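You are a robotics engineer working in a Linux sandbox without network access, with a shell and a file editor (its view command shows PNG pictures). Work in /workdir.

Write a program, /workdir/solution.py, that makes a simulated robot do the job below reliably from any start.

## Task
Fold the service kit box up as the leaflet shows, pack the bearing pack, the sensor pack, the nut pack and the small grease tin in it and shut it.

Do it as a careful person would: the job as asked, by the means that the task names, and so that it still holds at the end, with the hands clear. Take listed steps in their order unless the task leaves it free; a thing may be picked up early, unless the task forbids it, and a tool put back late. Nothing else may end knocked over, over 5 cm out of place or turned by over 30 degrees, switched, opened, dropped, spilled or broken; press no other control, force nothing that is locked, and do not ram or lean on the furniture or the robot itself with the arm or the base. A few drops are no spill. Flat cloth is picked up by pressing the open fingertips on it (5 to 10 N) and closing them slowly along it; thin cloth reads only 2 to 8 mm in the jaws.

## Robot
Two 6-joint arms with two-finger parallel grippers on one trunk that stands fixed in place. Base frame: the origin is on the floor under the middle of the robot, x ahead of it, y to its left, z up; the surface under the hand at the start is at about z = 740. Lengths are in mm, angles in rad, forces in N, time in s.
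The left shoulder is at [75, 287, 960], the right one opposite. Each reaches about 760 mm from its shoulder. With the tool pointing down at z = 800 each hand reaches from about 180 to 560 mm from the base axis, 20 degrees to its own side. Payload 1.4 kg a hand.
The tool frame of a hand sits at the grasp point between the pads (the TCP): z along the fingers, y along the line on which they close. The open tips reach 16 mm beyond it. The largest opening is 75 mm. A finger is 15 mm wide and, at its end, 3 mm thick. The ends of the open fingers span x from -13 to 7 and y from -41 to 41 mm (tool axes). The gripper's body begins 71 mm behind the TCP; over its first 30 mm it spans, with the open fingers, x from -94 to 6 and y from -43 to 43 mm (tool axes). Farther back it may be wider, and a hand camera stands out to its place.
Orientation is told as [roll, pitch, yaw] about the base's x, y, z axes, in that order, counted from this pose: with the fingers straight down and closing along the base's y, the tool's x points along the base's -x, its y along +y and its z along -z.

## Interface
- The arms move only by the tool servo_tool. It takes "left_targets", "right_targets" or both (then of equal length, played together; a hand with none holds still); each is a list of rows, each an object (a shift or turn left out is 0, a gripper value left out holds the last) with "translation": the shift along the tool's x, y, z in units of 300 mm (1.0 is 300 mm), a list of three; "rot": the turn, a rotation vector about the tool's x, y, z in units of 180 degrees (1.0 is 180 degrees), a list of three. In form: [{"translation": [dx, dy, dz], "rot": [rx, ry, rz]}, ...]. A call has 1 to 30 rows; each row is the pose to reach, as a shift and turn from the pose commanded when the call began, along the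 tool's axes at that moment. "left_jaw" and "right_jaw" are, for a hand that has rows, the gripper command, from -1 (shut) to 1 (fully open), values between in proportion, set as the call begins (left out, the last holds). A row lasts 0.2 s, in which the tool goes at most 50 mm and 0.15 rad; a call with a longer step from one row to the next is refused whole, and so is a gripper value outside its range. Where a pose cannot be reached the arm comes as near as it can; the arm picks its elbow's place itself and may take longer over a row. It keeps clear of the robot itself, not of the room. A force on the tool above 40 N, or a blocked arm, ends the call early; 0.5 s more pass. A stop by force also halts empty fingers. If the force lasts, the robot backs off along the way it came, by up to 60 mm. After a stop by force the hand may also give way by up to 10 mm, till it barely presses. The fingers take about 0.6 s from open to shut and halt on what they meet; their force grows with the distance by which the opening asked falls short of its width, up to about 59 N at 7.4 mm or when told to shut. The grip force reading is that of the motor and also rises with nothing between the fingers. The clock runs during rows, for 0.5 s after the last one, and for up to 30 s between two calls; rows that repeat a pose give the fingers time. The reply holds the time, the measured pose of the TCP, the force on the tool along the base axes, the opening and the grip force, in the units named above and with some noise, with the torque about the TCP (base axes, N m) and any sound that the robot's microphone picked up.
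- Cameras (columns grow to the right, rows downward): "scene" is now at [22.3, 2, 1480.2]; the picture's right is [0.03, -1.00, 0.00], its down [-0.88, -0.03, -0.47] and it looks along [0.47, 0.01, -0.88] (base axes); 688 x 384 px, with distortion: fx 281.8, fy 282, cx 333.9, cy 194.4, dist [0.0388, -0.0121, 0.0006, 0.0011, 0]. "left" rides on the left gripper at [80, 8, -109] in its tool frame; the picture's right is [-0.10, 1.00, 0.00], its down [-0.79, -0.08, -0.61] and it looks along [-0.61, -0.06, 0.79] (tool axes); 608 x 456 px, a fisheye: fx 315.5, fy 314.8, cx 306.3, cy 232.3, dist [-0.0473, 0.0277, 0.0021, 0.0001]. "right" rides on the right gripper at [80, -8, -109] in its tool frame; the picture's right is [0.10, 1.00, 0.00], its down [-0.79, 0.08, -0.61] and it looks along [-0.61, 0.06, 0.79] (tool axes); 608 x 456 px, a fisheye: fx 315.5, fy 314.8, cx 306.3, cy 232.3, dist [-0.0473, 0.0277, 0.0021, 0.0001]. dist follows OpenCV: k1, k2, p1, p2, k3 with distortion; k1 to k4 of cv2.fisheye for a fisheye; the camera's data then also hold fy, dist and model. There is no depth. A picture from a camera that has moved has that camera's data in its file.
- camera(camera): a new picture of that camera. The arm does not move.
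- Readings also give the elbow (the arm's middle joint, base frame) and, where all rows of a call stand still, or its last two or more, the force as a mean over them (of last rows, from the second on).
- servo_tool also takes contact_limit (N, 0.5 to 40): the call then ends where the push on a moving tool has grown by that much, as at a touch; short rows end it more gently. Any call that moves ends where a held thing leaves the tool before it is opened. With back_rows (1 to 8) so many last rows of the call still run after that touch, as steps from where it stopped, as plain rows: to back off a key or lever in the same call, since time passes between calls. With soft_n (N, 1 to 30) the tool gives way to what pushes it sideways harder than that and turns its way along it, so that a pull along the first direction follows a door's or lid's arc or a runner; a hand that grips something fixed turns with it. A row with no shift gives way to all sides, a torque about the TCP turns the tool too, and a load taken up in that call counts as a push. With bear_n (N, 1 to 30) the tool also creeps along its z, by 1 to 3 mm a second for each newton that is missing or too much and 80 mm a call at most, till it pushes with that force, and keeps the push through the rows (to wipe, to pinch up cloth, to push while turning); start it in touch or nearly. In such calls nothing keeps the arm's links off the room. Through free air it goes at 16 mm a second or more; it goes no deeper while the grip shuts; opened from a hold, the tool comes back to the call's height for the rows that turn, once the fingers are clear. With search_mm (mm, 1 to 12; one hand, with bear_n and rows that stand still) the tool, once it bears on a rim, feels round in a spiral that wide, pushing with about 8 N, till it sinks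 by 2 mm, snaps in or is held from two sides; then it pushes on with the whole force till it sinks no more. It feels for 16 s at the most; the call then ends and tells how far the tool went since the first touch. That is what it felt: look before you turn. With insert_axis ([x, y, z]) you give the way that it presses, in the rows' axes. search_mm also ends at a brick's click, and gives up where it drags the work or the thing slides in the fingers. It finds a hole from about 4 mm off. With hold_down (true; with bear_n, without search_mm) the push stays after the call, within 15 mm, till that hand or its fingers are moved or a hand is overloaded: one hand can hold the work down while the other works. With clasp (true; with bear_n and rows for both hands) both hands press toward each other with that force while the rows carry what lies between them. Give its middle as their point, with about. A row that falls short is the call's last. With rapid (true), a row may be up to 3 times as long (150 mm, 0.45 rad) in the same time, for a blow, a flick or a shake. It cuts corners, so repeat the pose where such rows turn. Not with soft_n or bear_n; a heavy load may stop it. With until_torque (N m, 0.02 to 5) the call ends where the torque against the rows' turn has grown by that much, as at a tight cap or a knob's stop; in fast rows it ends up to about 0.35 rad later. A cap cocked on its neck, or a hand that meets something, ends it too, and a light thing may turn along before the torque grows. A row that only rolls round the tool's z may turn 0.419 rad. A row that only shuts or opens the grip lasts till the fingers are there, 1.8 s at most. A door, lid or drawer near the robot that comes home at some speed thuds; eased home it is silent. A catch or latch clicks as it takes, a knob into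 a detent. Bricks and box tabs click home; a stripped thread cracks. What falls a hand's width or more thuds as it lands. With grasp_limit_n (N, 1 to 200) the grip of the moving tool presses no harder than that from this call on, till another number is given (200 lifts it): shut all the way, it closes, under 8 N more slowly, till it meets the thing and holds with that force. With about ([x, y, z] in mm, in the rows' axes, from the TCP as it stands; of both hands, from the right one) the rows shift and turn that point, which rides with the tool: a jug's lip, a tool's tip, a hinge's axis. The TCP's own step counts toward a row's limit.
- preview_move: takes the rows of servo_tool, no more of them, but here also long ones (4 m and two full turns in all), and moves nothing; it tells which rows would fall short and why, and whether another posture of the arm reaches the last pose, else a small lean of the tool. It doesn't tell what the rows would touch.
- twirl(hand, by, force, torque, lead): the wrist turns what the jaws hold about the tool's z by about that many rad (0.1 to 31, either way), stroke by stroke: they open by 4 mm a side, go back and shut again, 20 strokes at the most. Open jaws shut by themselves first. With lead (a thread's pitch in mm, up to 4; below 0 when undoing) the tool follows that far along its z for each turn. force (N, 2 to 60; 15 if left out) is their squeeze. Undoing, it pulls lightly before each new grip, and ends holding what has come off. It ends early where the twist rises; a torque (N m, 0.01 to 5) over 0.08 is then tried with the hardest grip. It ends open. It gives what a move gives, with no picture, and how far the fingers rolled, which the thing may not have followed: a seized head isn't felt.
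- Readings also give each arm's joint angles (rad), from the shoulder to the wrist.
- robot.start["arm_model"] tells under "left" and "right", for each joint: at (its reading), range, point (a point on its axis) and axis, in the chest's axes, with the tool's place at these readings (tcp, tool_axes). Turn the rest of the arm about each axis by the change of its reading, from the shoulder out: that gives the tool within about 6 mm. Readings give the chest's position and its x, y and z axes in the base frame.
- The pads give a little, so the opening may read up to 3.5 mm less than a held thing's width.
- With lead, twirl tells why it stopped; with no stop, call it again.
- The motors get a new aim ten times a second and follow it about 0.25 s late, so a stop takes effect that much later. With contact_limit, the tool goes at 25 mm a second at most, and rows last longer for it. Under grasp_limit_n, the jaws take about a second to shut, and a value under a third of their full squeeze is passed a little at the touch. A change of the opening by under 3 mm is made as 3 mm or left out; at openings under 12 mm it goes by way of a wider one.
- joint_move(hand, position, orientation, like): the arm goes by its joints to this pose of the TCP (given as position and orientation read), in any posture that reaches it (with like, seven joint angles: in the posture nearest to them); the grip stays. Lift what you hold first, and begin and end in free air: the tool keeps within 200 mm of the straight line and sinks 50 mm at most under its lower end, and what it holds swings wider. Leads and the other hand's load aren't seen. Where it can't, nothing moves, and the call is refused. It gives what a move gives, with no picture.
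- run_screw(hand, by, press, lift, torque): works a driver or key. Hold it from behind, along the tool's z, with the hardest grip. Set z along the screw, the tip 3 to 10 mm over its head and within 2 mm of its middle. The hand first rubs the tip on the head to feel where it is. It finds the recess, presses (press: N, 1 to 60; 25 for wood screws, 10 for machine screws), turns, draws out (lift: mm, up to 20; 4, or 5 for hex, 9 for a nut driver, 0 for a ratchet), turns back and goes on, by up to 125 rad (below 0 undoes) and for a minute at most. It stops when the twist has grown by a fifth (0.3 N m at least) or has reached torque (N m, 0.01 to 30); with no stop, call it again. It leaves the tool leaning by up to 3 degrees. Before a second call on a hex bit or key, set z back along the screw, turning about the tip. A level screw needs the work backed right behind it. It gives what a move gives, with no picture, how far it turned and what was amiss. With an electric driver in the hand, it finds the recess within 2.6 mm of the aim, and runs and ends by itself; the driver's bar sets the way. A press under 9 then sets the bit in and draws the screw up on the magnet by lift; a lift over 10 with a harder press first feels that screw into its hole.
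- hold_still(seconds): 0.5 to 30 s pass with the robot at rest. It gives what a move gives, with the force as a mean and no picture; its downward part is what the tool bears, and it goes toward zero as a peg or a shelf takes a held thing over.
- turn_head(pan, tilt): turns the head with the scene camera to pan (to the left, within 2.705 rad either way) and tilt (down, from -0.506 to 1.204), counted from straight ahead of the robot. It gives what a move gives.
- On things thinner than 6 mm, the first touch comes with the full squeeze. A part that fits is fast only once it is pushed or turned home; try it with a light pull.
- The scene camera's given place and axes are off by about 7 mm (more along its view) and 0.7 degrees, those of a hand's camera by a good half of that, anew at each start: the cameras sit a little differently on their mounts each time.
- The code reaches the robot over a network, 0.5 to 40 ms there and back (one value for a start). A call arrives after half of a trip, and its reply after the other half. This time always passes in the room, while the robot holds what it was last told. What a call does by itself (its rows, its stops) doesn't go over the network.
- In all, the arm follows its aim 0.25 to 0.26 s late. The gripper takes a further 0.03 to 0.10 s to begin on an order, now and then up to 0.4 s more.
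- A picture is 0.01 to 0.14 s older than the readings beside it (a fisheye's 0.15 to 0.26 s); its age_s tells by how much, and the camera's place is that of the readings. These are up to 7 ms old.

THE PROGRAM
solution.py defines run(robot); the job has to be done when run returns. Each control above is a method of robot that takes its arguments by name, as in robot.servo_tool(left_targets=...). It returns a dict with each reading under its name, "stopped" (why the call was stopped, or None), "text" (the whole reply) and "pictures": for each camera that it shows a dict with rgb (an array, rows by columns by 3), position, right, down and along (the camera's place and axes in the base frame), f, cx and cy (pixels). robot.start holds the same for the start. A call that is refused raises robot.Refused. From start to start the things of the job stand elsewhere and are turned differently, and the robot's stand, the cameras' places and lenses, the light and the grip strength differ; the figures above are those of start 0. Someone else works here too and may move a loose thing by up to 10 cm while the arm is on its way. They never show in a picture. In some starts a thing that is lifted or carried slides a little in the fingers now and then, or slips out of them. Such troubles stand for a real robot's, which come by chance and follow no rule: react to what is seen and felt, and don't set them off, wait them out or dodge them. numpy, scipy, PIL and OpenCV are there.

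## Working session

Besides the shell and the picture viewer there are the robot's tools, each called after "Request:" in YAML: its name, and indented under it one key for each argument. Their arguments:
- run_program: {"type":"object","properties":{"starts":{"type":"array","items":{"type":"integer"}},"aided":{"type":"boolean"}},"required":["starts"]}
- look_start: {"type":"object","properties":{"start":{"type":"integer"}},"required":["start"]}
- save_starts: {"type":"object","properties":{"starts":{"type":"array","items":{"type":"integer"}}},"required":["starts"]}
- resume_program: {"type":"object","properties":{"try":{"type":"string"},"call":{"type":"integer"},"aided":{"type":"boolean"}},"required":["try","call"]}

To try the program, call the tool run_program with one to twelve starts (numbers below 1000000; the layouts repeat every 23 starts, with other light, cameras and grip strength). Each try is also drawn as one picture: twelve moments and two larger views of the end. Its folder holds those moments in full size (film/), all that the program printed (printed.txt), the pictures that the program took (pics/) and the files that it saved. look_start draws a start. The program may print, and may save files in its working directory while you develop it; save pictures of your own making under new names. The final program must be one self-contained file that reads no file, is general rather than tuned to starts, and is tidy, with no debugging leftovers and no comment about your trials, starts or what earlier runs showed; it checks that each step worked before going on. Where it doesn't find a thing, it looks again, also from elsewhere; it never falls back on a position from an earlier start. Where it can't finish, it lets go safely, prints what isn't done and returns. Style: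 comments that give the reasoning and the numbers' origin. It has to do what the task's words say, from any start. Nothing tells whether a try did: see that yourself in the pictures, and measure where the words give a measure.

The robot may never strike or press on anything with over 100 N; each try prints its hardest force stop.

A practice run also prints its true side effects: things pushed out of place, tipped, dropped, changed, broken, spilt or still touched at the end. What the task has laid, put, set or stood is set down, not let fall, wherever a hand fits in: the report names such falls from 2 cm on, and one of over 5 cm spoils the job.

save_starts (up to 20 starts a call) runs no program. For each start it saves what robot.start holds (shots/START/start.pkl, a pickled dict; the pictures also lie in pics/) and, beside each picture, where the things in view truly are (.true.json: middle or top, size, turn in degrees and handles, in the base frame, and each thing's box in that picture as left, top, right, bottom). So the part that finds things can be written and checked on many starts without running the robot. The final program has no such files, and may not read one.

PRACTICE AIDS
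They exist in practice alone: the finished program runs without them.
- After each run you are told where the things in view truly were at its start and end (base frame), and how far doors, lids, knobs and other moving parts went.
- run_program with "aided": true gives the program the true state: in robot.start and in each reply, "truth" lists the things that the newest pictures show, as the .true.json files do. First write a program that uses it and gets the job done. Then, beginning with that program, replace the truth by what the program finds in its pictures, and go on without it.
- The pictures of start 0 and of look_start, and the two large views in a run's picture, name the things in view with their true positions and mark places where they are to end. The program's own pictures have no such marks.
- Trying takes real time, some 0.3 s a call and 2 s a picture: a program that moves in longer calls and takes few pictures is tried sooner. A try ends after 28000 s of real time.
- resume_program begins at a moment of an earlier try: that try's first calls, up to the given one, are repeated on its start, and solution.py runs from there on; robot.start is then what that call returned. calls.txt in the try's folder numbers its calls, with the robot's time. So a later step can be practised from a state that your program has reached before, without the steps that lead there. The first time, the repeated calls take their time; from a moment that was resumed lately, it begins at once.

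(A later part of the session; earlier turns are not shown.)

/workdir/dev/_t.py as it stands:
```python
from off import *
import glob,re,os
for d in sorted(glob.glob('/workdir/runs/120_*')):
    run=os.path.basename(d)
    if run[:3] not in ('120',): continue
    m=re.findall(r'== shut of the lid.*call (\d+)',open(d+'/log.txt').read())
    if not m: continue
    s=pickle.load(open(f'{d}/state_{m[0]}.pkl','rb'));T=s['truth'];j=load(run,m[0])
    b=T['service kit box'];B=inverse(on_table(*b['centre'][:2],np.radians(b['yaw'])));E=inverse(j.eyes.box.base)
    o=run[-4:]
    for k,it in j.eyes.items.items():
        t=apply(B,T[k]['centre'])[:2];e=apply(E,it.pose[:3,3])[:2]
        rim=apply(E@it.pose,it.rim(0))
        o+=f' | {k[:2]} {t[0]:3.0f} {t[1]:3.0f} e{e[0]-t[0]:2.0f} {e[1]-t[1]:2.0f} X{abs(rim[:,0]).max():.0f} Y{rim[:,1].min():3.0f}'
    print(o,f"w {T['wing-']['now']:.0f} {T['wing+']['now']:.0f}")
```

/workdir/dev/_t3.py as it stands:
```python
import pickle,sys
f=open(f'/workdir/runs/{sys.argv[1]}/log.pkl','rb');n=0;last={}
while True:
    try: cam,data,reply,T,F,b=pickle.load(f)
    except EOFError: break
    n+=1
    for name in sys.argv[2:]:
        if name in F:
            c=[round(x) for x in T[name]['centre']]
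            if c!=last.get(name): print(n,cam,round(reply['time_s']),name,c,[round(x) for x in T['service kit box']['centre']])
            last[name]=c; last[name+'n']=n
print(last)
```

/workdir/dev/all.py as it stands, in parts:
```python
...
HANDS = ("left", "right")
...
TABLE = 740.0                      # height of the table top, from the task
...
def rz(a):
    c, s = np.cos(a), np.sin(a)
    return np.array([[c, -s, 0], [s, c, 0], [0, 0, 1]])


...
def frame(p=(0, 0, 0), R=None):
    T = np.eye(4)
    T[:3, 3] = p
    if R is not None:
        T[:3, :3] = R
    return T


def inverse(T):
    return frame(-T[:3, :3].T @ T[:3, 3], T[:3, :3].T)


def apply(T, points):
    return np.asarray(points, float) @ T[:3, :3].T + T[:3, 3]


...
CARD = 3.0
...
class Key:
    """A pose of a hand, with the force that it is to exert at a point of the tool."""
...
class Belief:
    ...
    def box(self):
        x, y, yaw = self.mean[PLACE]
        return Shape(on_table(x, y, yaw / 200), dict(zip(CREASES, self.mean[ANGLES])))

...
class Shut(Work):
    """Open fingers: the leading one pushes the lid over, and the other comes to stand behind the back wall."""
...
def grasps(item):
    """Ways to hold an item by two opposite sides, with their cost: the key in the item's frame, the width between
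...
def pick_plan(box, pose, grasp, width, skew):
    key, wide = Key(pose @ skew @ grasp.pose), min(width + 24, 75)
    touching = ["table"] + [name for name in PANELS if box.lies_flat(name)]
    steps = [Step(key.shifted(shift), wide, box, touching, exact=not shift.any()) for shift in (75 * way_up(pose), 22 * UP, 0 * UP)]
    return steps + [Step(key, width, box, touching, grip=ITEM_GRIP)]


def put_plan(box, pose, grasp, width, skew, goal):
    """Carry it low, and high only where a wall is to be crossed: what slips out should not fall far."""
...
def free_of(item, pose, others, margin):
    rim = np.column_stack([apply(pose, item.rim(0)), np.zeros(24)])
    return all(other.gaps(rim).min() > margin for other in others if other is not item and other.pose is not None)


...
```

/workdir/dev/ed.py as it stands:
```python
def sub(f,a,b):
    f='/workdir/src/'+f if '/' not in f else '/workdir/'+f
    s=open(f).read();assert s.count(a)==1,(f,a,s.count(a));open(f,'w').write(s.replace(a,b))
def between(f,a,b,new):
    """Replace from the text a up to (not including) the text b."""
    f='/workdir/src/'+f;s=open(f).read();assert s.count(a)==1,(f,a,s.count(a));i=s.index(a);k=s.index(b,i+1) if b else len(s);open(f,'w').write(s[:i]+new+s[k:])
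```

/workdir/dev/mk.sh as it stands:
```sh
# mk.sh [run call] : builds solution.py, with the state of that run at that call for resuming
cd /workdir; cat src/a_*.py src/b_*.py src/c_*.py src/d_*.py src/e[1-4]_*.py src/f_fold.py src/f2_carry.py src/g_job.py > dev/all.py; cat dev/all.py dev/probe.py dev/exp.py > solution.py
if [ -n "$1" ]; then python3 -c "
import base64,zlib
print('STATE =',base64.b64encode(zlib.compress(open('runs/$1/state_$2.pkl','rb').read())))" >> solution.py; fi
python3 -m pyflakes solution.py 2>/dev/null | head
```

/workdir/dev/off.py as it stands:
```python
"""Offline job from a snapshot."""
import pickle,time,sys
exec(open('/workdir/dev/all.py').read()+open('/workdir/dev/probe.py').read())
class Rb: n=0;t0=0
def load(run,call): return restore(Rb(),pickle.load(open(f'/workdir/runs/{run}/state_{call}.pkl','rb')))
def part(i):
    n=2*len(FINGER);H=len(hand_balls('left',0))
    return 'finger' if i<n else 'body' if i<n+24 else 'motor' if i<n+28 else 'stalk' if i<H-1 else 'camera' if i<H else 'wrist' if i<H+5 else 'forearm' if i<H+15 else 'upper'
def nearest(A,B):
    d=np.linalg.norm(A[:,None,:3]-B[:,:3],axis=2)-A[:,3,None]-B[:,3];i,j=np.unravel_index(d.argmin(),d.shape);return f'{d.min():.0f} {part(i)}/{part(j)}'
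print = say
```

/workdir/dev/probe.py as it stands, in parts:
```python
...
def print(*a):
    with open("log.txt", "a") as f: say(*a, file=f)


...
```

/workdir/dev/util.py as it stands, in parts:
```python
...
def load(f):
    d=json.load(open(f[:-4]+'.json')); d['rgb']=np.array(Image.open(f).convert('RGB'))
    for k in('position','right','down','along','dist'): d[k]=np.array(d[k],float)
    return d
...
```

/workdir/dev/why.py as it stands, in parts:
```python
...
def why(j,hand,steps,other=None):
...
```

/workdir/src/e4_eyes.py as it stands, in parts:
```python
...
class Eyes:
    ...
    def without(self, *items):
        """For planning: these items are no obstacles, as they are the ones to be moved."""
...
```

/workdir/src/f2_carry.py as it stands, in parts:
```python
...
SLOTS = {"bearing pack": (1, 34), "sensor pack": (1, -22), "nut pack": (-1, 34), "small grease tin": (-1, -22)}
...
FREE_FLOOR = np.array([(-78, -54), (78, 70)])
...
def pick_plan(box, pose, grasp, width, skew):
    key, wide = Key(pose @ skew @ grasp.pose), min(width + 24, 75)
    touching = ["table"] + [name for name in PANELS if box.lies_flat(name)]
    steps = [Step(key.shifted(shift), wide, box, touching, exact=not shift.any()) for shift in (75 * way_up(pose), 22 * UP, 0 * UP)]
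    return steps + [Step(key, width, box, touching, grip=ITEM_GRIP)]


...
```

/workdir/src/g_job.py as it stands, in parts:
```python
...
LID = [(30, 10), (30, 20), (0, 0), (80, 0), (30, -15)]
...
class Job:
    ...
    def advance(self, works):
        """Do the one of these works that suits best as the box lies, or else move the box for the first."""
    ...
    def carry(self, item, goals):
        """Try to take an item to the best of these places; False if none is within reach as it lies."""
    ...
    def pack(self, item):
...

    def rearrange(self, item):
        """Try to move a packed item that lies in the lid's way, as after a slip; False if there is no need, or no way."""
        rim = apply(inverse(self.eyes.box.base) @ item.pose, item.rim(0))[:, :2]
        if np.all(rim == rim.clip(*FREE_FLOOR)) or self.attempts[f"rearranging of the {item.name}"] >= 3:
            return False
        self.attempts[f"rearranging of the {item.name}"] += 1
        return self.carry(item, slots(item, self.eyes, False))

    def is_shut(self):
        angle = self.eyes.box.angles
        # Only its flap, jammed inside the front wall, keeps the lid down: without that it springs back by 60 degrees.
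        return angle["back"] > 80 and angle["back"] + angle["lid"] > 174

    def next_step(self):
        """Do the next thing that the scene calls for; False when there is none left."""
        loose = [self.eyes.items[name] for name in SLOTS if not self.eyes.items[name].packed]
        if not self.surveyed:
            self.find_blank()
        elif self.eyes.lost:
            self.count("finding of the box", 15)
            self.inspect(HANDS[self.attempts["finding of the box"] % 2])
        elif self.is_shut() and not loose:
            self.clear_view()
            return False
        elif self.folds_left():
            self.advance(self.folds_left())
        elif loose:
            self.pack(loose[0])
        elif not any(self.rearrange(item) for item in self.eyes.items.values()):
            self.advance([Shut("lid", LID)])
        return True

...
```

```bash
cd /workdir; cut -c1-200 runs/121_start133/log.txt | grep -v "^  #"; cd dev; sed -i "s/120/121/g" _t.py; python3 _t.py; python3 _t3.py 121_start133 "sensor pack" "small grease tin" | cut -c1-100
```

```text
-- carry call 746 1534s real 0s box [405.8  26.   10.2]
== drag of the box: left 45 ['side-', 0, -1, 0, 1] None call 746
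-- carry call 761 1558s real 22s box [404.1 -41.1 -10. ]
== carry bearing pack: right z [ 0.   0.3 -1. ] [ 434.7 -220.2] -> [445.5 -13.9 743. ] call 761
grasp 1580s call 769 fl=69 be-=88 | r [  61.7 -167.7    3.4] want [  61.  -169.4    3.6] F [-1.4 -0.5  3. ] w 39.8 16.7
down 1593s call 777 be-=88 | r [36.8 32.9  5.3] want [39.4 34.   5.6] F [-0.3 -1.6  6.2] w 39.7 16.7
-- carry call 781 1597s real 54s box [405.1 -40.6  -9.9]
== carry sensor pack: right z [ 0.  0. -1.] [ 395.8 -319.1] -> [ 530.9 -174.4  740. ] call 781
grasp 1608s call 786 be-=88 | r [  39.7 -275.     2.7] want [  39.7 -275.4    3.6] F [-0.1 -0.2  0.9] w 35.0 13.1
down 1619s call 793 be-=88 | r [ 145.1 -110.2   18.9] want [ 146.7 -110.     2.6] F [ 0.1 -1.2 12.5] w 35.0 13.7
sensor pack: its place is gone
-- carry call 804 1634s real 92s box [405.1 -40.6  -9.9]
== carry sensor pack: right z [ 0.  0. -1.] [ 392.7 -317.1] -> [434.9 -68.1 743. ] call 804
grasp 1651s call 812 be-=88 | r [  35.1 -274.4    2.7] want [  35.3 -275.5    3.6] F [-0.  -1.   1.8] w 35.0 12.2
down 1663s call 820 be-=88 | r [ 34.1 -23.    3.4] want [ 35.1 -22.    5.6] F [-2.  -0.4  4.7] w 35.0 11.3
-- carry call 824 1667s real 121s box [405.8 -40.8 -10. ]
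== carry nut pack: right z [ 0.  0. -1.] [ 294.4 -200. ] -> [371.3  -0.2 743. ] call 824
grasp 1681s call 831 be-=88 | r [ -82.3 -175.7    3.2] want [ -82.  -176.3    3.6] F [-0.4 -0.1  0.8] w 39.4 13.9
down 1692s call 839 be-=88 | r [-43.9  32.3   4.7] want [-41.6  34.    5.6] F [1.  0.9 5.1] w 39.4 13.7
-- carry call 843 1696s real 149s box [405.9 -42.   -9.8]
== carry small grease tin: right z [ 0.  0. -1.] [ 531.3 -174.4] -> [359.8 -56.4 743. ] call 843
grasp 1709s call 850 be-=88 | r [ 147.4 -108.8    2.2] want [ 146.7 -110.1    3.6] F [1.7 0.7 1.4] w 41.9 9.6
down 1725s call 859 be-=88 | r [-46.2 -25.7   5.7] want [-43.  -22.8   5.6] F [-0.7 -1.1  5.1] w 41.8 8.7
-- advance call 862 1729s real 176s box [406.5 -41.7  -9.6]
== shut of the lid: left 35 [1, -12] 0 call 862
in 1809s call 927 l=71 fl=106 | r [  0.3 -62.7  72.9] want [  0.  -61.9  73.9] F [-0.7 -2.9 -1.1] w 0.0 45.8
in 1816s call 934 l=75 fl=107 | r [  0.2 -63.8  63.5] want [  0.  -63.2  64.2] F [-0.5 -2.3  0.2] w 0.0 45.9
in 1822s call 941 l=85 fl=95 | r [ -0.3 -66.2  55.9] want [  0.  -64.8  57.4] F [ 0.6 -3.2 -0.4] w 0.0 45.4
t133 | be  33  33 e-2  2 X65 Y 14 | se  31 -22 e-1  2 X64 Y-39 | nu -45  33 e-1 -1 X73 Y 13 | sm -47 -26 e 1 -1 X68 Y-48 w 96 91
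1 left 1543 sensor pack [403, -317, 749] [411, 28, 741]
1 left 1543 small grease tin [538, -173, 749] [411, 28, 741]
9 right 1634 sensor pack [399, -317, 749] [411, -40, 741]
12 right 1656 sensor pack [443, -63, 831] [411, -40, 741]
13 right 1667 sensor pack [438, -66, 752] [411, -39, 741]
20 right 1718 small grease tin [362, -56, 829] [411, -39, 741]
21 right 1729 small grease tin [361, -57, 752] [411, -39, 741]
26 right 1828 sensor pack [439, -65, 752] [411, -38, 741]
28 right 1844 sensor pack [438, -65, 752] [411, -39, 741]
{'sensor pack': [438, -65, 752], 'sensor packn': 29, 'small grease tin': [361, -57, 752], 'small gre
```

```bash
cd /workdir; cat > dev/exp.py <<'EOF'
STOP_AT = None
_slots = slots
def slots(item, eyes, cramped):
    if item.name == "bearing pack" and not item.packed:
        return [(0, eyes.box.base @ frame((-48, 28, CARD), rz(np.radians(y)))) for y in (75, 255, 105, 285)]
    if item.name == "small grease tin" and not item.packed:
        return [(0, eyes.box.base @ frame((61, y0, CARD), rz(np.radians(y)))) for y in range(0, 360, 30) for y0 in (30, -25) if free_of(item, eyes.box.base @ frame((61, y0, CARD)), eyes.items.values(), 5)]
    return _slots(item, eyes, cramped)
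EOF
sh dev/mk.sh 120_start133 746
```

```text
(no output)
```

Request:
resume_program:
  try: "120_start133"
  call: 746
  aided: true

```text
start 133: the program ran to its end; ended at 2031 s after 292 calls; force stops 0; side effects: none; picture: runs/122_start133/film.png
truly, at the start (base frame, mm): service kit box middle [402.0, 145.0, 741.0], turned -36.0 degrees; bearing pack middle [445.0, -81.0, 749.0], turned 31.0 degrees; service kit box inside top [403.0, 147.0, 743.0], turned -36.0 degrees; sensor pack middle [310.0, -74.0, 749.0], turned -89.0 degrees; nut pack middle [347.0, -147.0, 749.0], turned -134.0 degrees; small grease tin middle [538.0, -173.0, 749.0], turned 74.0 degrees; service kit box left front ear middle [247.0, 130.0, 741.0], turned to -0.0 degrees (shut 90.0, open 0.0); service kit box front wall middle [343.0, 62.0, 741.0], turned to -0.0 degrees (shut 90.0, open 0.0); service kit box wall top middle [326.0, 39.0, 741.0], turned to -0.0 degrees (shut 90.0, open 0.0); service kit box left side middle [307.0, 214.0, 741.0], turned to 0.0 degrees (shut 90.0, open 0.0); service kit box inner wall middle [309.0, 16.0, 741.0], turned to -0.0 degrees (shut 90.0, open 0.0); service kit box right front ear middle [438.0, -6.0, 741.0], turned to -0.0 degrees (shut 90.0, open 0.0); service kit box left back ear middle [366.0, 296.0, 741.0], turned to 0.0 degrees (shut 90.0, open 0.0); service kit box back wall middle [462.0, 228.0, 741.0], turned to -0.0 degrees (shut 90.0, open 0.0); service kit box right side middle [497.0, 77.0, 741.0], turned to 0.0 degrees (shut 90.0, open 0.0); service kit box right back ear middle [556.0, 160.0, 741.0], turned to 0.0 degrees (shut 90.0, open 0.0)
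truly, at the end (base frame, mm): service kit box middle [411.0, 28.0, 741.0], turned 10.0 degrees; bearing pack middle [356.0, 46.0, 752.0], turned -95.0 degrees; service kit box inside top [410.0, 30.0, 743.0], turned 10.0 degrees; sensor pack middle [445.0, 11.0, 752.0], turned -80.0 degrees; nut pack middle [440.0, 70.0, 752.0], turned -79.0 degrees; small grease tin middle [385.0, -279.0, 749.0], turned -34.0 degrees; service kit box lid flap middle [363.0, 287.0, 822.0], turned to 68.6 degrees (shut 90.0, open 0.0); service kit box left lid wing middle [293.0, 201.0, 799.0], turned to 95.7 degrees (shut 90.0, open 0.0); service kit box lid middle [376.0, 219.0, 779.0], turned to -1.2 degrees (shut 90.0, open 0.0); service kit box right lid wing middle [462.0, 231.0, 799.0], turned to 90.7 degrees (shut 90.0, open 0.0); service kit box back wall middle [392.0, 128.0, 750.0], turned to 18.6 degrees (shut 90.0, open 0.0); service kit box left back ear middle [335.0, 90.0, 767.0], turned to 87.6 degrees (shut 90.0, open 0.0); service kit box left front ear middle [362.0, -55.0, 767.0], turned to 89.6 degrees (shut 90.0, open 0.0); service kit box right back ear middle [459.0, 114.0, 767.0], turned to 86.2 degrees (shut 90.0, open 0.0); service kit box wall top middle [424.0, -44.0, 793.0], turned to 89.1 degrees (shut 90.0, open 0.0); service kit box front wall middle [424.0, -47.0, 767.0], turned to 89.4 degrees (shut 90.0, open 0.0)
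truly, parts that move: service kit box left front ear turns from 90 (shut) to 0 (open) degrees: -0 at the start, -0 to 89.6 on the way, 89.6 at the end; service kit box front wall turns from 90 (shut) to 0 (open) degrees: -0 at the start, -0 to 89.4 on the way, 89.4 at the end; service kit box wall top turns from 90 (shut) to 0 (open) degrees: -0 at the start, -0 to 89.1 on the way, 89.1 at the end; service kit box left side turns from 90 (shut) to 0 (open) degrees: 0 at the start, 0 to 89.4 on the way, 89.4 at the end; service kit box inner wall turns from 90 (shut) to 0 (open) degrees: -0 at the start, -0 to 90.1 on the way, 90.1 at the end; service kit box right front ear turns from 90 (shut) to 0 (open) degrees: -0 at the start, -0 to 89.6 on the way, 89.6 at the end; service kit box left back ear turns from 90 (shut) to 0 (open) degrees: 0 at the start, 0 to 87.6 on the way, 87.6 at the end; service kit box back wall turns from 90 (shut) to 0 (open) degrees: -0 at the start, -0 to 18.6 on the way, 18.6 at the end
FAILED Defeat('the carrying of the small grease tin has not worked') 
end call 1038 2030s real 414s cpu 58s
```

```bash
cd /workdir; grep -n "== carry" runs/122_start133/log.txt | head -5 | cut -c1-150; cat > dev/exp.py <<'EOF'
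STOP_AT = None
_slots = slots
def slots(item, eyes, cramped):
    if item.name == "bearing pack" and not item.packed:
        return [(0, eyes.box.base @ frame((-48, 28, CARD), rz(np.radians(y)))) for y in (75, 255, 105, 285)]
    return _slots(item, eyes, cramped)
EOF
sh dev/mk.sh 120_start133 746
```

```text
2:== carry bearing pack: right z [ 0.  0. -1.] [ 436.  -222.4] -> [353.6  45.1 743. ] call 746
7:== carry sensor pack: right z [ 0.   0.3 -1. ] [ 396.2 -321.1] -> [443.   10.9 743. ] call 765
11:== carry nut pack: right z [ 0.  -0.3 -1. ] [ 294.2 -200. ] -> [440.5  67.6 743. ] call 784
16:== carry small grease tin: right z [ 0.  0. -1.] [ 533.1 -173.6] -> [ 500. -200.  740.] call 803
21:== carry small grease tin: right z [ 0.  0. -1.] [ 496.4 -199.6] -> [ 500. -240.  740.] call 820
```

Request:
resume_program:
  try: "120_start133"
  call: 746
  aided: true

```text
start 133: the program ran to its end; ended at 2132 s after 440 calls; force stops 0; side effects: none; picture: runs/123_start133/film.png
truly, at the start (base frame, mm): service kit box middle [402.0, 145.0, 741.0], turned -36.0 degrees; bearing pack middle [445.0, -81.0, 749.0], turned 31.0 degrees; service kit box inside top [403.0, 147.0, 743.0], turned -36.0 degrees; sensor pack middle [310.0, -74.0, 749.0], turned -89.0 degrees; nut pack middle [347.0, -147.0, 749.0], turned -134.0 degrees; small grease tin middle [538.0, -173.0, 749.0], turned 74.0 degrees; service kit box left front ear middle [247.0, 130.0, 741.0], turned to -0.0 degrees (shut 90.0, open 0.0); service kit box front wall middle [343.0, 62.0, 741.0], turned to -0.0 degrees (shut 90.0, open 0.0); service kit box wall top middle [326.0, 39.0, 741.0], turned to -0.0 degrees (shut 90.0, open 0.0); service kit box left side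 middle [307.0, 214.0, 741.0], turned to 0.0 degrees (shut 90.0, open 0.0); service kit box inner wall middle [309.0, 16.0, 741.0], turned to -0.0 degrees (shut 90.0, open 0.0); service kit box right front ear middle [438.0, -6.0, 741.0], turned to -0.0 degrees (shut 90.0, open 0.0); service kit box left back ear middle [366.0, 296.0, 741.0], turned to 0.0 degrees (shut 90.0, open 0.0); service kit box back wall middle [462.0, 228.0, 741.0], turned to -0.0 degrees (shut 90.0, open 0.0); service kit box right side middle [497.0, 77.0, 741.0], turned to 0.0 degrees (shut 90.0, open 0.0); service kit box right back ear middle [556.0, 160.0, 741.0], turned to 0.0 degrees (shut 90.0, open 0.0)
truly, at the end (base frame, mm): service kit box middle [416.0, 12.0, 741.0], turned 9.0 degrees; service kit box lid middle [415.0, 21.0, 806.0], turned to 82.1 degrees (shut 90.0, open 0.0); service kit box lid flap middle [427.0, -51.0, 800.0], turned to 92.7 degrees (shut 90.0, open 0.0); service kit box right lid wing middle [502.0, 28.0, 788.0], turned to 90.7 degrees (shut 90.0, open 0.0); service kit box back wall middle [404.0, 89.0, 767.0], turned to 86.6 degrees (shut 90.0, open 0.0); service kit box wall top middle [428.0, -61.0, 793.0], turned to 88.9 degrees (shut 90.0, open 0.0); service kit box right side middle [507.0, 26.0, 767.0], turned to 89.1 degrees (shut 90.0, open 0.0); service kit box left lid wing middle [332.0, 1.0, 788.0], turned to 96.5 degrees (shut 90.0, open 0.0); service kit box inner wall middle [428.0, -57.0, 768.0], turned to 90.3 degrees (shut 90.0, open 0.0); service kit box front wall middle [429.0, -64.0, 767.0], turned to 89.4 degrees (shut 90.0, open 0.0); service kit box left side middle [326.0, -3.0, 767.0], turned to 89.3 degrees (shut 90.0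, open 0.0); leaflet middle [762.0, 199.0, 873.0], turned -109.0 degrees
truly, parts that move: service kit box left front ear turns from 90 (shut) to 0 (open) degrees: -0 at the start, -0 to 89.6 on the way, 89.6 at the end; service kit box front wall turns from 90 (shut) to 0 (open) degrees: -0 at the start, -0 to 90.4 on the way, 89.4 at the end; service kit box wall top turns from 90 (shut) to 0 (open) degrees: -0 at the start, -0 to 89.1 on the way, 88.9 at the end; service kit box left side turns from 90 (shut) to 0 (open) degrees: 0 at the start, 0 to 89.4 on the way, 89.3 at the end; service kit box inner wall turns from 90 (shut) to 0 (open) degrees: -0 at the start, -0 to 90.3 on the way, 90.3 at the end; service kit box right front ear turns from 90 (shut) to 0 (open) degrees: -0 at the start, -0 to 89.6 on the way, 89.6 at the end; service kit box left back ear turns from 90 (shut) to 0 (open) degrees: 0 at the start, 0 to 92.4 on the way, 89.4 at the end; service kit box back wall turns from 90 (shut) to 0 (open) degrees: -0 at the start, -0 to 90.6 on the way, 86.6 at the end
FAILED Defeat('the box cannot be moved to where the arms reach it') 
end call 1186 2132s real 690s cpu 37s
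```

```bash
cd /workdir; cut -c1-200 runs/123_start133/log.txt | tail -n +14; cd dev; sed -i "s/121/123/g" _t.py; python3 _t.py
```

```text
-- carry call 796 1618s real 69s box [405.8  28.4  10.1]
== carry nut pack: right z [ 0.   0.3 -1. ] [ 308.9 -186.7] -> [440.2  69.  743. ] call 796
grasp 1637s call 805  | r [-132.2 -193.     3.4] want [-133.8 -194.2    3.6] F [-0.6  0.9  4.5] w 39.4 14.0
STOP stopped in row 11 (right hand): the held thing left the tool; the commanded pose is now the measured one []
nut pack: it is not held
-- carry call 810 1643s real 85s box [406.   27.8  10.1]
== carry nut pack: left z [ 0.  -0.3 -1. ] [ 336.7 -140.9] -> [440.4  68.4 743. ] call 810
grasp 1662s call 817  | l [-100.1 -157.6    3.8] want [ -99.4 -156.2    3.6] F [ 0.9 -0.1  2.6] w 39.4 13.8
down 1674s call 825  | l [40.6 36.8  5.9] want [44.5 34.   5.6] F [-0.8  1.6  4.5] w 39.4 12.9
-- carry call 829 1678s real 115s box [406.4  28.1  10.1]
== carry small grease tin: right z [ 0.  0. -1.] [ 530.7 -174.9] -> [368.8  -6.  743. ] call 829
grasp 1696s call 838  | r [  92.5 -219.     2.4] want [  93.4 -219.1    3.6] F [-1.3  0.   0.7] w 41.9 12.1
down 1709s call 846  | r [-47.6 -29.3   3.8] want [-43.  -27.5   5.6] F [-0.8 -0.1  3.9] w 41.9 12.4
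-- carry call 849 1713s real 143s box [406.1  27.2  10.1]
-- advance call 849 1713s real 144s box [406.1  27.2  10.1]
== shut of the lid: left 38 [1, 0] 0 call 849
in 1789s call 910 l=70 fl=106 | r [  0.5 -62.8  72.8] want [  0.  -61.9  73.9] F [ 0.1 -1.7  0.4] w 0.0 46.3
in 1796s call 917 l=77 fl=106 | r [ -1.2 -64.1  65.5] want [  0.  -63.2  64.2] F [-0.4 -1.8 -0.2] w 0.0 46.3
in 1800s call 921 l=80 fl=101 | r [ -0.2 -65.4  56. ] want [  0.  -64.8  57.4] F [-0.2 -3.2 -1.2] w 0.0 46.2
  #26 r 1805s 109/120 d[0.2 2.2 0.1] e[-5 -2 0] fl=92?(97)
  #27 r 1807s 116/124 d[ 0.  -0.  -0.3] e[-5 -2 0] fl=92?(97)
shut of the lid: the left hand is held up
  #28 r 1818s 97/99 d[-0.2 -0.  -0.4] e[-5 -2 0] b=48? l=48?(47) fl=68?(71)
  #29 l 1818s 0/0 d[0. 0. 0.] e[-5 -2 0] b=45 l=50(47) fl=67(71)
-- carry call 938 1818s real 283s box [406.1  26.3  10.2]
-- advance call 938 1818s real 283s box [406.1  26.3  10.2]
== shut of the lid: left 36 [1, 0] 0 call 938
  #30 r 1822s 118/129 d[ 0.4 -1.8  0.1] e[-6 -1 0] fl=70?(71)
  #31 l 1832s 46/49 d[-0.9  1.6 -0.3] e[-5 -1 0] fl=70
in 1881s call 989 b=86 l=76 fl=100 | r [ -0.5 -62.3  72.7] want [ -0.  -61.9  73.9] F [-0.3 -1.7  0.9] w 0.0 45.7
in 1888s call 996 l=79 fl=100 | r [  0.5 -64.2  63.5] want [ -0.  -63.2  64.2] F [ 0.2 -2.6 -0.2] w 0.0 46.3
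in 1895s call 1003 l=80 fl=101 | r [ -0.1 -65.4  54.4] want [ -0.  -64.8  57.4] F [ 0.5 -3.5  0.5] w 0.0 45.8
  #34 r 1900s 114/116 d[-0.5  1.7  0.1] e[-3 -3 -0] fl=92?(97)
  #35 r 1902s 119/120 d[ 0.2 -0.2 -0.1] e[-3 -3 -0] fl=92?(97)
shut of the lid: the left hand is held up
  #36 r 1913s 100/100 d[-0.2  0.5 -0.3] e[-3 -4 -0] b=57? l=37?(47) fl=79?(71)
  #37 l 1913s 0/0 d[0. 0. 0.] e[-3 -4 -0] b=44? l=52?(47) fl=64(71)
  #38 s 1913s 136/138 e[-5 -2 -0] b=49 l=49(47) fl=65(71)
-- carry call 1021 1913s real 411s box [406.   26.3   9.9]
-- advance call 1021 1913s real 411s box [406.   26.3   9.9]
== shut of the lid: left 38 [1, 0] 0 call 1021
  #39 r 1918s 121/131 d[-0.1 -1.6 -0. ] e[-5 -1 0] fl=71?(71)
  #40 l 1928s 50/50 d[ 1.1  0.4 -1.2] e[-5 -1 0] fl=70
in 1974s call 1068 b=86 l=76 fl=100 | r [ -0.8 -62.5  72.9] want [ -0.  -61.9  73.9] F [ 0.5 -1.3 -0.9] w 0.0 45.7
in 1980s call 1075 l=78 fl=100 | r [ -0.3 -64.1  63.6] want [  0.  -63.2  64.2] F [-0.4 -1.8 -1.1] w 0.0 45.7
in 1984s call 1079 l=79 fl=103 | r [ -1.8 -65.8  56.3] want [ -0.  -64.8  57.4] F [-1.4 -2.1 -0.6] w 0.0 45.7
  #43 r 1990s 113/120 d[-0.3  1.9  0.1] e[-4 -3 -0] fl=92?(97)
  #44 r 1992s 116/117 d[ 0.4 -0.3 -0.2] e[-4 -3 -0] fl=92?(97)
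shut of the lid: the left hand is held up
  #45 r 2003s 98/99 d[-1.   0.1 -0.1] e[-3 -3 -0] b=49? l=47?(47) fl=67?(71)
  #46 l 2003s 0/0 d[0. 0. 0.] e[-3 -3 -0] b=48 l=49(47) fl=67(71)
-- advance call 1096 2003s real 529s box [407.8  24.4   9.8]
== shut of the lid: left 34 [1, -12] 0 call 1096
  #47 r 2006s 109/118 d[ 0.8 -1.2 -0.1] e[-4 -2 -0] fl=70?(71)
  #48 l 2015s 49/52 d[ 1.1 -0.5 -0.2] e[-4 -2 0] fl=71
in 2063s call 1144 l=75 fl=101 | r [ -0.5 -62.8  72.6] want [ -0.  -61.9  73.9] F [ 0.1 -1.7 -0.4] w 0.0 45.9
in 2070s call 1151 l=78 fl=101 | r [  0.3 -64.3  62.7] want [  0.  -63.2  64.2] F [-0.5 -2.3 -0.2] w 0.0 46.4
in 2074s call 1155 l=78 fl=102 | r [ -0.2 -66.5  56.1] want [ -0.  -64.8  57.4] F [-0.7 -3.   0.1] w 0.0 46.0
  #51 r 2079s 107/110 d[-0.   2.1  0.3] e[-3 -3 -0] fl=92?(97)
  #52 r 2081s 125/125 d[ 0.2 -0.4 -0.3] e[-3 -3 -0] fl=92?(97)
shut of the lid: the left hand is held up
  #53 r 2097s 83/83 d[ 0.4 15.1 -0.1] e[0 -2 -1] b=88?(87) l=80?(82) fl=97?(93)
  #54 l 2097s 24/24 d[ 1.  -0.2  0.4] e[-0 -2 -1] b=86?(87) l=82?(82) fl=88?(93)
  #55 s 2097s 57/57 e[-3 -1 -0] b=87?(87) l=82?(82) fl=88?(93)
  #56 l 2104s 12/12 d[0. 0. 0.] e[-3 -1 -0] b=86?(87) l=83?(82) fl=94?(93)
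  #57 r 2116s 26/26 d[ 1.3  1.1 -0.5] e[-3 -1 -0] b=86?(87) l=83?(82) fl=88?(93)
  #58 l 2123s 14/14 d[0. 0. 0.] e[-3 -1 -0] b=86?(87) l=83?(82) fl=88?(93)
  #59 r 2132s 0/0 d[0. 0. 0.] e[-3 -1 -0] b=86?(87) l=83?(82) fl=88?(93)
-- advance call 1186 2132s real 688s box [413.   11.2   8.9]
t133 | be -52  26 e 0  1 X88 Y  0 | se  30 -24 e 0  1 X65 Y-41 | nu  37  37 e 0  1 X65 Y 18 | sm -48 -29 e 1  0 X68 Y-51 w 96 91
```

```bash
cd /workdir/dev; echo "STOP_AT = None" > exp.py; cat > _t2.py <<'EOF'
from why import *
j=load('123_start133',849)
it=j.eyes.items['bearing pack'];g=slots(it,j.eyes,False);E=inverse(j.eyes.box.base)
print([(c,(E@T)[:3,3].round().tolist()) for c,T in g])
pose=it.pose
with j.eyes.without(it):
    for hand in HANDS:
        for c,gr in sorted(grasps(it),key=lambda o:o[0])[:6]:
            print(hand,c,why(j,hand,pick_plan(j.eyes.box,pose,*gr)),'|',[why(j,hand,put_plan(j.eyes.box,pose,*gr,T)) for _,T in g[:2]])
EOF
python3 _t2.py; grep -n "def clearance" -A22 ../src/d_space.py; grep -n "def ease" -A26 ../src/d_space.py; sed -n 41,48p ../src/e4_eyes.py
```

```text
[(6, [-36.0, 34.0, 3.0]), (6, [-36.0, 34.0, 3.0]), (18, [-36.0, 39.0, 3.0]), (18, [-36.0, 39.0, 3.0]), (18, [-36.0, 29.0, 3.0]), (18, [-36.0, 29.0, 3.0])]
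left 0.0 reach 48@(0, 'g1') clear -4@(2, 'other finger') | ["reach 41@(6, 'q4') clear 11@(5, 'other finger')", "reach -19@(6, 'q6') clear 39@(0, 'box')"]
left 0.0 reach -44@(0, 'q6') clear 99@() | ["reach -45@(0, 'q6') clear 99@()", "reach -45@(0, 'q6') clear 11@(5, 'other finger')"]
left 5.0 reach 82@(0, 'g1') clear -6@(2, 'other finger') | ["reach 45@(4, 'g2') clear 10@(5, 'other finger')", "reach -30@(6, 'q6') clear 31@(0, 'self')"]
left 5.0 reach 11@(0, 'q4') clear -5@(2, 'other finger') | ["reach 10@(0, 'q4') clear 0@(4, 'box')", "reach -8@(6, 'q6') clear 39@(0, 'box')"]
left 5.0 reach -54@(0, 'q6') clear 99@() | ["reach -54@(0, 'q6') clear 99@()", "reach -54@(0, 'q6') clear 10@(5, 'other finger')"]
left 5.0 reach -38@(0, 'q6') clear 99@() | ["reach -38@(0, 'q6') clear 99@()", "reach -38@(0, 'q6') clear 0@(4, 'box')"]
right 0.0 reach 39@(0, 'q4') clear -4@(2, 'other finger') | ["reach 18@(6, 'q4') clear 11@(5, 'other finger')", "reach -36@(6, 'q6') clear 39@(0, 'box')"]
right 0.0 reach -10@(0, 'q6') clear 99@() | ["reach -36@(6, 'q6') clear 99@()", "reach -10@(0, 'q6') clear 11@(5, 'other finger')"]
right 5.0 reach 65@(0, 'g1') clear -6@(2, 'other finger') | ["reach 44@(4, 'g2') clear 10@(5, 'other finger')", "reach -45@(6, 'q6') clear 22@(0, 'self')"]
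right 5.0 reach 5@(0, 'q4') clear -5@(2, 'other finger') | ["reach -59@(6, 'q3') clear 39@(0, 'box')", "reach -30@(6, 'q6') clear 39@(0, 'box')"]
right 5.0 reach -16@(0, 'q6') clear 99@() | ["reach -45@(6, 'q6') clear 99@()", "reach -16@(0, 'q6') clear 10@(5, 'other finger')"]
right 5.0 reach -2@(0, 'q6') clear -13@(3, 'box') | ["reach -30@(6, 'q6') clear 34@(0, 'self')", "reach -59@(6, 'q3') clear 34@(0, 'self')"]
49:    def clearance(self, hand, q, pose, opening, box, touching=(), other=None):
50-        """The least gap between an arm and all else, beyond the margin that each thing needs."""
51-        balls = arm_balls(hand, q, opening)
52-        least = self_clearance(balls, other)
53-        tool = hand_balls(hand, opening)
54-        balls[:len(tool)] = place_balls(pose, tool)
55-        fingers = 2 * len(FINGER)
56-        gaps = np.vstack([box.gaps(balls), balls[:, 2] - balls[:, 3] - TABLE, self.eyes.other_gaps(balls)])
57-        gaps[np.append(among(touching), ["table" in touching, False]), :len(tool) if "body" in touching else fingers] = np.inf
58-        return min(least, gaps[:, :fingers].min() - 2, gaps[:, fingers:].min() - 8)
59-
60-    def postures(self, hand, key):
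61-        """The motor angles for a key, those that are aimed at to get its force, and the room to the limits."""
62-        q, room = self.arms.joints_for(hand, key.pose)
63-        if room < 0 or not key.force.any():
64-            return q, q, room
65-        aim = q + joint_torques(hand, q, key.force, key.point) / STIFFNESS
66-        return q, aim, min(room, joint_room(aim) + 0.04, 0.5 - abs(aim - q).max())
67-
68-    def ease(self, hand, steps, other=None, at_least=0):
69-        """How comfortably a hand can do these steps: 0 just about, 45 at best; None if worse than at_least."""
70-        joints, reach, clear = [], 25, 20
71-        for step in steps:
68:    def ease(self, hand, steps, other=None, at_least=0):
69-        """How comfortably a hand can do these steps: 0 just about, 45 at best; None if worse than at_least."""
70-        joints, reach, clear = [], 25, 20
71-        for step in steps:
72-            q, aim, room = self.postures(hand, step.key)
73-            reach = min(reach, 100 * room - 4)
74-            if reach < 0 or reach + clear < at_least or (joints and abs(q - joints[-1][0]).max() > 2):
75-                return None
76-            joints.append((q, aim))
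77-        for (q, aim), step in zip(joints, steps):
78-            clear = min(clear, self.clearance(hand, q, step.key.pose, step.opening, step.box, step.touching, other))
79-            if aim is not q:
80-                # The robot judges its own body's safety by the aim.
81-                clear = min(clear, self_clearance(arm_balls(hand, aim, step.opening), other))
82-            if clear < 0 or reach + clear < at_least:
83-                return None
84-        return reach + clear
85-
86-    def choose(self, hand, options, plan, other=None, merit=-np.inf):
87-        """Of the options (cost, arguments of plan), the best one's steps, arguments and merit; None if none has this merit."""
88-        best = None
89-        for cost, arguments in sorted(options, key=lambda option: option[0]):
90-            if 45 - cost <= merit:
91-                break
92-            steps = plan(*arguments)
93-            ease = self.ease(hand, steps, other, merit + cost)
94-            if ease is not None:
    def other_gaps(self, balls):
        gaps = np.hypot(on_map(self.to_leaflet, balls), np.maximum(balls[:, 2] - TABLE - LEAFLET_HEIGHT, 0)) - balls[:, 3] - 8
        low = balls[:, 2] - balls[:, 3] < TABLE + ITEM_HEIGHT + 25
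        for item in self.items.values() if low.any() else ():
            if item.pose is not None:
                gaps[low] = np.minimum(gaps[low], item.gaps(balls[low]))
        return gaps
```

```bash
cd /workdir/dev; cat > _e.py <<'EOF'
from ed import *
sub('f2_carry.py','''    key, wide = Key(pose @ skew @ grasp.pose), min(width + 24, 75)
''','''    # In the box there is little room between the rows.
    key, wide = Key(pose @ skew @ grasp.pose), min(width + (10 if pose[2, 3] > TABLE else 24), 75)
''')
between('g_job.py','''    def rearrange(self''','''    def is_shut(self''','''    def rearrange(self, item):
        """Try to move a packed item that lies off the rows or in the lid's way, as after a slip; False if there is no need, or no way."""
        pose, what = inverse(self.eyes.box.base) @ item.pose, f"rearranging of the {item.name}"
        rim = apply(pose, item.rim(0))[:, :2]
        in_row = abs(pose[0, 3]) > item.length / 2 - 10 and any(abs(pose[1, 3] - y) < 14 for _, y in SLOTS.values())
        if in_row and np.all(rim == rim.clip(*FREE_FLOOR)) or self.attempts[what] >= 3:
            return False
        self.attempts[what] += 1
        return self.carry(item, slots(item, self.eyes, False))

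''')
sub('g_job.py','''        elif loose:
            self.pack(loose[0])
        elif not any(self.rearrange(item) for item in self.eyes.items.values()):
            self.advance([Shut("lid", LID)])''','''        elif any(self.rearrange(item) for item in self.eyes.items.values() if item.packed):
            pass
        elif loose:
            self.pack(loose[0])
        else:
            self.advance([Shut("lid", LID)])''')
EOF
python3 _e.py; cat > exp.py <<'EOF'
STOP_AT = None
_slots = slots
def slots(item, eyes, cramped):
    if item.name == "bearing pack" and not item.packed:
        return [(0, eyes.box.base @ frame((-48, 28, CARD), rz(np.radians(y)))) for y in (75, 255, 105, 285)]
    if item.name == "sensor pack" and not item.packed:
        return [(0, eyes.box.base @ frame((15, -15, CARD), rz(np.radians(y)))) for y in (50, 230, 130, 310)]
    return _slots(item, eyes, cramped)
STOP_AT = "shut"
EOF
cd ..; sh dev/mk.sh 120_start133 746
```

```text
(no output)
```

Request:
resume_program:
  try: "120_start133"
  call: 746
  aided: true

```text
start 133: the program ran to its end; ended at 1719 s after 114 calls; force stops 0; side effects: none; picture: runs/124_start133/film.png
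truly, at the start (base frame, mm): service kit box middle [402.0, 145.0, 741.0], turned -36.0 degrees; bearing pack middle [445.0, -81.0, 749.0], turned 31.0 degrees; service kit box inside top [403.0, 147.0, 743.0], turned -36.0 degrees; sensor pack middle [310.0, -74.0, 749.0], turned -89.0 degrees; nut pack middle [347.0, -147.0, 749.0], turned -134.0 degrees; small grease tin middle [538.0, -173.0, 749.0], turned 74.0 degrees; service kit box left front ear middle [247.0, 130.0, 741.0], turned to -0.0 degrees (shut 90.0, open 0.0); service kit box front wall middle [343.0, 62.0, 741.0], turned to -0.0 degrees (shut 90.0, open 0.0); service kit box wall top middle [326.0, 39.0, 741.0], turned to -0.0 degrees (shut 90.0, open 0.0); service kit box left side middle [307.0, 214.0, 741.0], turned to 0.0 degrees (shut 90.0, open 0.0); service kit box inner wall middle [309.0, 16.0, 741.0], turned to -0.0 degrees (shut 90.0, open 0.0); service kit box right front ear middle [438.0, -6.0, 741.0], turned to -0.0 degrees (shut 90.0, open 0.0); service kit box left back ear middle [366.0, 296.0, 741.0], turned to 0.0 degrees (shut 90.0, open 0.0); service kit box back wall middle [462.0, 228.0, 741.0], turned to -0.0 degrees (shut 90.0, open 0.0); service kit box right side middle [497.0, 77.0, 741.0], turned to 0.0 degrees (shut 90.0, open 0.0); service kit box right back ear middle [556.0, 160.0, 741.0], turned to 0.0 degrees (shut 90.0, open 0.0)
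truly, at the end (base frame, mm): service kit box middle [411.0, 28.0, 741.0], turned 10.0 degrees; bearing pack middle [367.0, 57.0, 752.0], turned -79.0 degrees; service kit box inside top [410.0, 30.0, 743.0], turned 10.0 degrees; sensor pack middle [442.0, 10.0, 752.0], turned 100.0 degrees; nut pack middle [443.0, 69.0, 752.0], turned 100.0 degrees; small grease tin middle [370.0, -2.0, 752.0], turned -18.0 degrees; service kit box wall top middle [424.0, -44.0, 793.0], turned to 89.0 degrees (shut 90.0, open 0.0); service kit box left side middle [320.0, 11.0, 767.0], turned to 89.3 degrees (shut 90.0, open 0.0); service kit box left front ear middle [362.0, -55.0, 767.0], turned to 89.6 degrees (shut 90.0, open 0.0); service kit box inner wall middle [423.0, -41.0, 768.0], turned to 90.2 degrees (shut 90.0, open 0.0); service kit box front wall middle [425.0, -48.0, 767.0], turned to 89.4 degrees (shut 90.0, open 0.0); service kit box left back ear middle [335.0, 91.0, 767.0], turned to 84.6 degrees (shut 90.0, open 0.0); service kit box right side middle [501.0, 45.0, 767.0], turned to 89.1 degrees (shut 90.0, open 0.0); service kit box back wall middle [392.0, 127.0, 750.0], turned to 18.3 degrees (shut 90.0, open 0.0); service kit box right back ear middle [460.0, 113.0, 767.0], turned to 87.3 degrees (shut 90.0, open 0.0); service kit box left lid wing middle [292.0, 201.0, 798.0], turned to 95.6 degrees (shut 90.0, open 0.0)
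truly, parts that move: service kit box left front ear turns from 90 (shut) to 0 (open) degrees: -0 at the start, -0 to 89.6 on the way, 89.6 at the end; service kit box front wall turns from 90 (shut) to 0 (open) degrees: -0 at the start, -0 to 89.4 on the way, 89.4 at the end; service kit box wall top turns from 90 (shut) to 0 (open) degrees: -0 at the start, -0 to 89.1 on the way, 89 at the end; service kit box left side turns from 90 (shut) to 0 (open) degrees: 0 at the start, 0 to 89.4 on the way, 89.3 at the end; service kit box inner wall turns from 90 (shut) to 0 (open) degrees: -0 at the start, -0 to 90.2 on the way, 90.2 at the end; service kit box right front ear turns from 90 (shut) to 0 (open) degrees: -0 at the start, -0 to 89.6 on the way, 89.6 at the end; service kit box left back ear turns from 90 (shut) to 0 (open) degrees: 0 at the start, 0 to 87.6 on the way, 84.6 at the end; service kit box back wall turns from 90 (shut) to 0 (open) degrees: -0 at the start, -0 to 18.7 on the way, 18.3 at the end
FAILED Defeat('stop here') 
end call 860 1719s real 156s cpu 7s
```

```bash
cd /workdir; grep "== carry\|^down\|^grasp" runs/124_start133/log.txt | cut -c1-150; echo "STOP_AT = None" > dev/exp.py; sed -n 1,45p runs/120_start131/log.txt | cut -c1-190; grep -B3 -A3 "STOP" runs/120_start12[47]/log.txt | cut -c19-240
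```

```text
== carry bearing pack: right z [ 0.  0. -1.] [ 436.  -222.4] -> [353.6  45.1 743. ] call 746
grasp 1548s call 752 fl=69 | r [ -13.4 -246.9    3.2] want [ -13.4 -248.5    3.6] F [ 0.9  0.4 -0.1] w 39.8 12.3
down 1560s call 760  | r [-49.9  25.    4.6] want [-46.5  27.6   5.6] F [0.9 0.4 5.3] w 39.8 12.6
== carry bearing pack: left z [ 0.  0. -1.] [351.8  44. ] -> [364.2  54.3 743. ] call 764
grasp 1580s call 772  | l [-51.1  27.6   4.7] want [-50.3  26.8   6.6] F [ 0.6 -0.3  3.5] w 39.8 9.8
down 1589s call 779  | l [-38.1  35.8   4.3] want [-37.   34.    5.6] F [-0.5  0.5  4.3] w 39.8 9.9
== carry sensor pack: right z [ 0.  0. -1.] [ 395.3 -319.1] -> [423.5  15.1 743. ] call 783
grasp 1611s call 791  | r [ -70.  -337.3    2.6] want [ -70.6 -338.1    3.6] F [-0.6 -0.4  1.3] w 35.0 13.1
down 1623s call 799  | r [ 13.4 -15.1  12. ] want [ 14.3 -14.5   5.6] F [-0.7 -1.   9.2] w 35.0 12.9
== carry sensor pack: right z [ 0.  -0.3 -1. ] [424.7  13.1] -> [443.5  11.3 743. ] call 803
grasp 1644s call 811  | r [ 18.3 -15.1   6.1] want [ 16.3 -16.2   6.6] F [-1.  -0.3  1. ] w 35.2 11.2
down 1654s call 819  | r [ 32.3 -23.1   5.5] want [ 36.7 -22.    5.6] F [-0.1 -0.5  4.7] w 35.2 11.1
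== carry nut pack: right z [ 0.   0.3 -1. ] [ 294.2 -200.2] -> [440.8  67.4 743. ] call 823
grasp 1673s call 830  | r [-149.  -202.     3.8] want [-149.4 -202.9    3.6] F [-1.7 -0.8  7.3] w 39.4 13.5
down 1685s call 838  | r [38.7 32.6  2.2] want [43.7 34.   5.6] F [-2.3 -0.3  3.4] w 39.4 14.0
== carry small grease tin: right z [ 0.  0. -1.] [ 530.7 -174.7] -> [369.1  -2.4 743. ] call 842
grasp 1704s call 849  | r [  90.2 -225.4    2.7] want [  89.  -225.9    3.6] F [1.2 0.7 1.2] w 41.9 10.2
down 1716s call 857  | r [-47.1 -23.1   5.1] want [-42.5 -22.    5.6] F [0.4 0.7 6.4] w 41.9 10.7
-- advance call 15 31s real 51s box [417.4 208.  346.6]
== pinch of the side+: left 30 [0, 1, 0, 38] None call 15
held 74s call 32 s+=40 | l [79.1 -4.  -6.1] want [86.5  0.   1.5] F [ 0.8 -0.2 23.6] w 47.5 9.8
  #8 l 78s 22/22 d[ 0.5  1.3 -0.9] e[-9 -4 -0] s+=19?(20)
  #9 s 78s 87/87 e[-8 -3 -0] s+=18(20)
-- advance call 36 78s real 157s box [417.8 207.8 346.6]
== pinch of the side-: left 12 [47, -1, 0, 33] None call 36
excess 2
STOP  ["row 3 (row 3: the arm would meet the robot's body; short by 5.0 mm and 0.017 rad)"]
pinch of the side-: the hand was stopped
  #11 l 102s 23/23 d[ 2.1 -3.1  0.2] e[-6 -2 -0] s-=-0?(0)
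  #12 s 102s 101/103 e[-8 -2 0] s-=2(0)
-- advance call 51 102s real 208s box [415.5 208.7 346.1]
== sweep of the side+: left 13 [0, [0.3, 0.0, -1.0]] (0, -158) call 51
sweep of the side+: the left hand is held up
  #15 r 140s 114/122 d[-1.5  0.3 -0. ] e[-5 -3 -0] s+=19?(19)
  #16 l 140s 29/41 LOST d[0. 0. 0.] e[-5 -3 -0] s+=19?(19)
  #17 s 140s 62/64 e[-6 -2 -0] s+=19(19)
-- advance call 70 140s real 282s box [417.  208.7 345.9]
== sweep of the side+: left 9 [0, [0.1, -0.2, -1.0]] (50, -158) call 70
  #20 r 226s 89/95 d[-1.6  3.4 -0.2] e[-4 -2 -1] s+=68?(68)
  #21 l 226s 65/65 d[-0.2  1.6 -0.9] e[-4 -3 -1] s+=68(68)
-- advance call 127 226s real 376s box [403.  205.3 350.4]
== sweep of the side+: left 25 [0, [0.0, 0.0, -1.0]] (50, -158) call 127
  #23 l 245s 16/18 d[-0.2  0.1 -0.7] e[-5 -2 -0] s+=68(10)
  #24 r 285s 95/101 d[-1.3  1.2 -0.1] e[-3 -3 -0] s+=32?(33)
  #25 l 285s 71/74 d[ 0.3 -1.1  0.1] e[-3 -3 -0] s+=33(33)
-- advance call 163 285s real 441s box [401.7 205.4 350.9]
== sweep of the side+: left 15 [0, [0.1, -0.2, -1.0]] (0, -102) call 163
  #27 l 313s 35/35 d[-1.4  1.7  0.9] e[-4 -3 -0] s+=32?(0) fe+=-5?(0) be+=-1?(0)
  #28 r 368s 106/116 d[-1.7  1.5  0.1] e[-2 -4 -0] s+=81?(81) fe+=-2?(-1) be+=-0?(-1)
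  #29 l 368s 65/77 d[ 0.5 -1.3  0.6] e[-2 -4 -0] s+=80(81) fe+=-3(-1) be+=-0(-1)
-- advance call 214 368s real 530s box [403.3 203.  350.7]
== pinch of the side-: left 15 [0, -1, 0, 38] None call 214
excess 10
held 412s call 232 s-=42 | l [-87.8  -5.8  -0.4] want [-86.5   0.    1.5] F [ 3.2 -3.  27.1] w 47.5 7.6
  #31 l 416s 17/17 d[-2.   0.7  0.1] e[-6 -5 1] s-=17?(20)
  #32 s 416s 81/81 e[-5 -4 0] s-=22(20)
-- advance call 236 416s real 578s box [405.3 204.5 351.1]
== sweep of the side-: left 16 [-47, [-0.0, -0.5, -0.9]] (50, -35) call 236
STOP  ["row 11 (row 11: the arm would meet the robot's body; short by 22.0 mm and 0.087 rad)"]
  #35 r 488s 76/77 d[-1.   0.5 -0.2] e[-2 -4 -1] s-=83?(84)
  #36 l 488s 79/79 d[ 1.5 -0.2 -0.2] e[-3 -4 -0] s-=82(84)
-- advance call 271 488s real 659s box [406.1 205.3 350.7]
== twist of the back ear-: left 32 [150, -1, 0, 89] (0, -158) call 271
log.txt-== drag of the box: left 23 ['side+', 0, 1, -30, 1] None call 75
log.txt--- advance call 92 192s real 390s box [405.1  72.3  25.7]
log.txt-== pinch of the side-: left 36 [0, -1, 0, 33] None call 92
log.txt:STOP stopped in row 4 (left hand): the force on the tool passed its limit at 40 N (the readings are from after the stop); the commanded pose is now the measured one []
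log.txt-pinch of the side-: the hand was stopped
log.txt-  #17 l 221s 31/31 d[-0.7 -0.6 -0.2] e[-4 -3 1] s-=8?(10)
log.txt-  #18 s 221s 98/99 e[-4 -3 0] s-=11(10)

log.txt-  #16 l 174s 85/88 d[ 1.6 -0.6 -0. ] e[9 -1 -1] s-=82(84)
log.txt--- advance call 87 174s real 353s box [436.4 204.8   9.4]
log.txt-== pinch of the side+: left 16 [47, -1, 0, 38] None call 87
log.txt:STOP stopped in row 16 (left hand): the force on the tool passed its limit at 40 N (the readings are from after the stop); the commanded pose is now the measured one []
log.txt-pinch of the side+: the hand was stopped
log.txt-  #18 l 208s 53/53 d[1.4 0.1 0.2] e[9 -2 0] s+=11?(12)
log.txt-  #19 s 208s 156/156 e[7 -2 0] s+=11(12)
```

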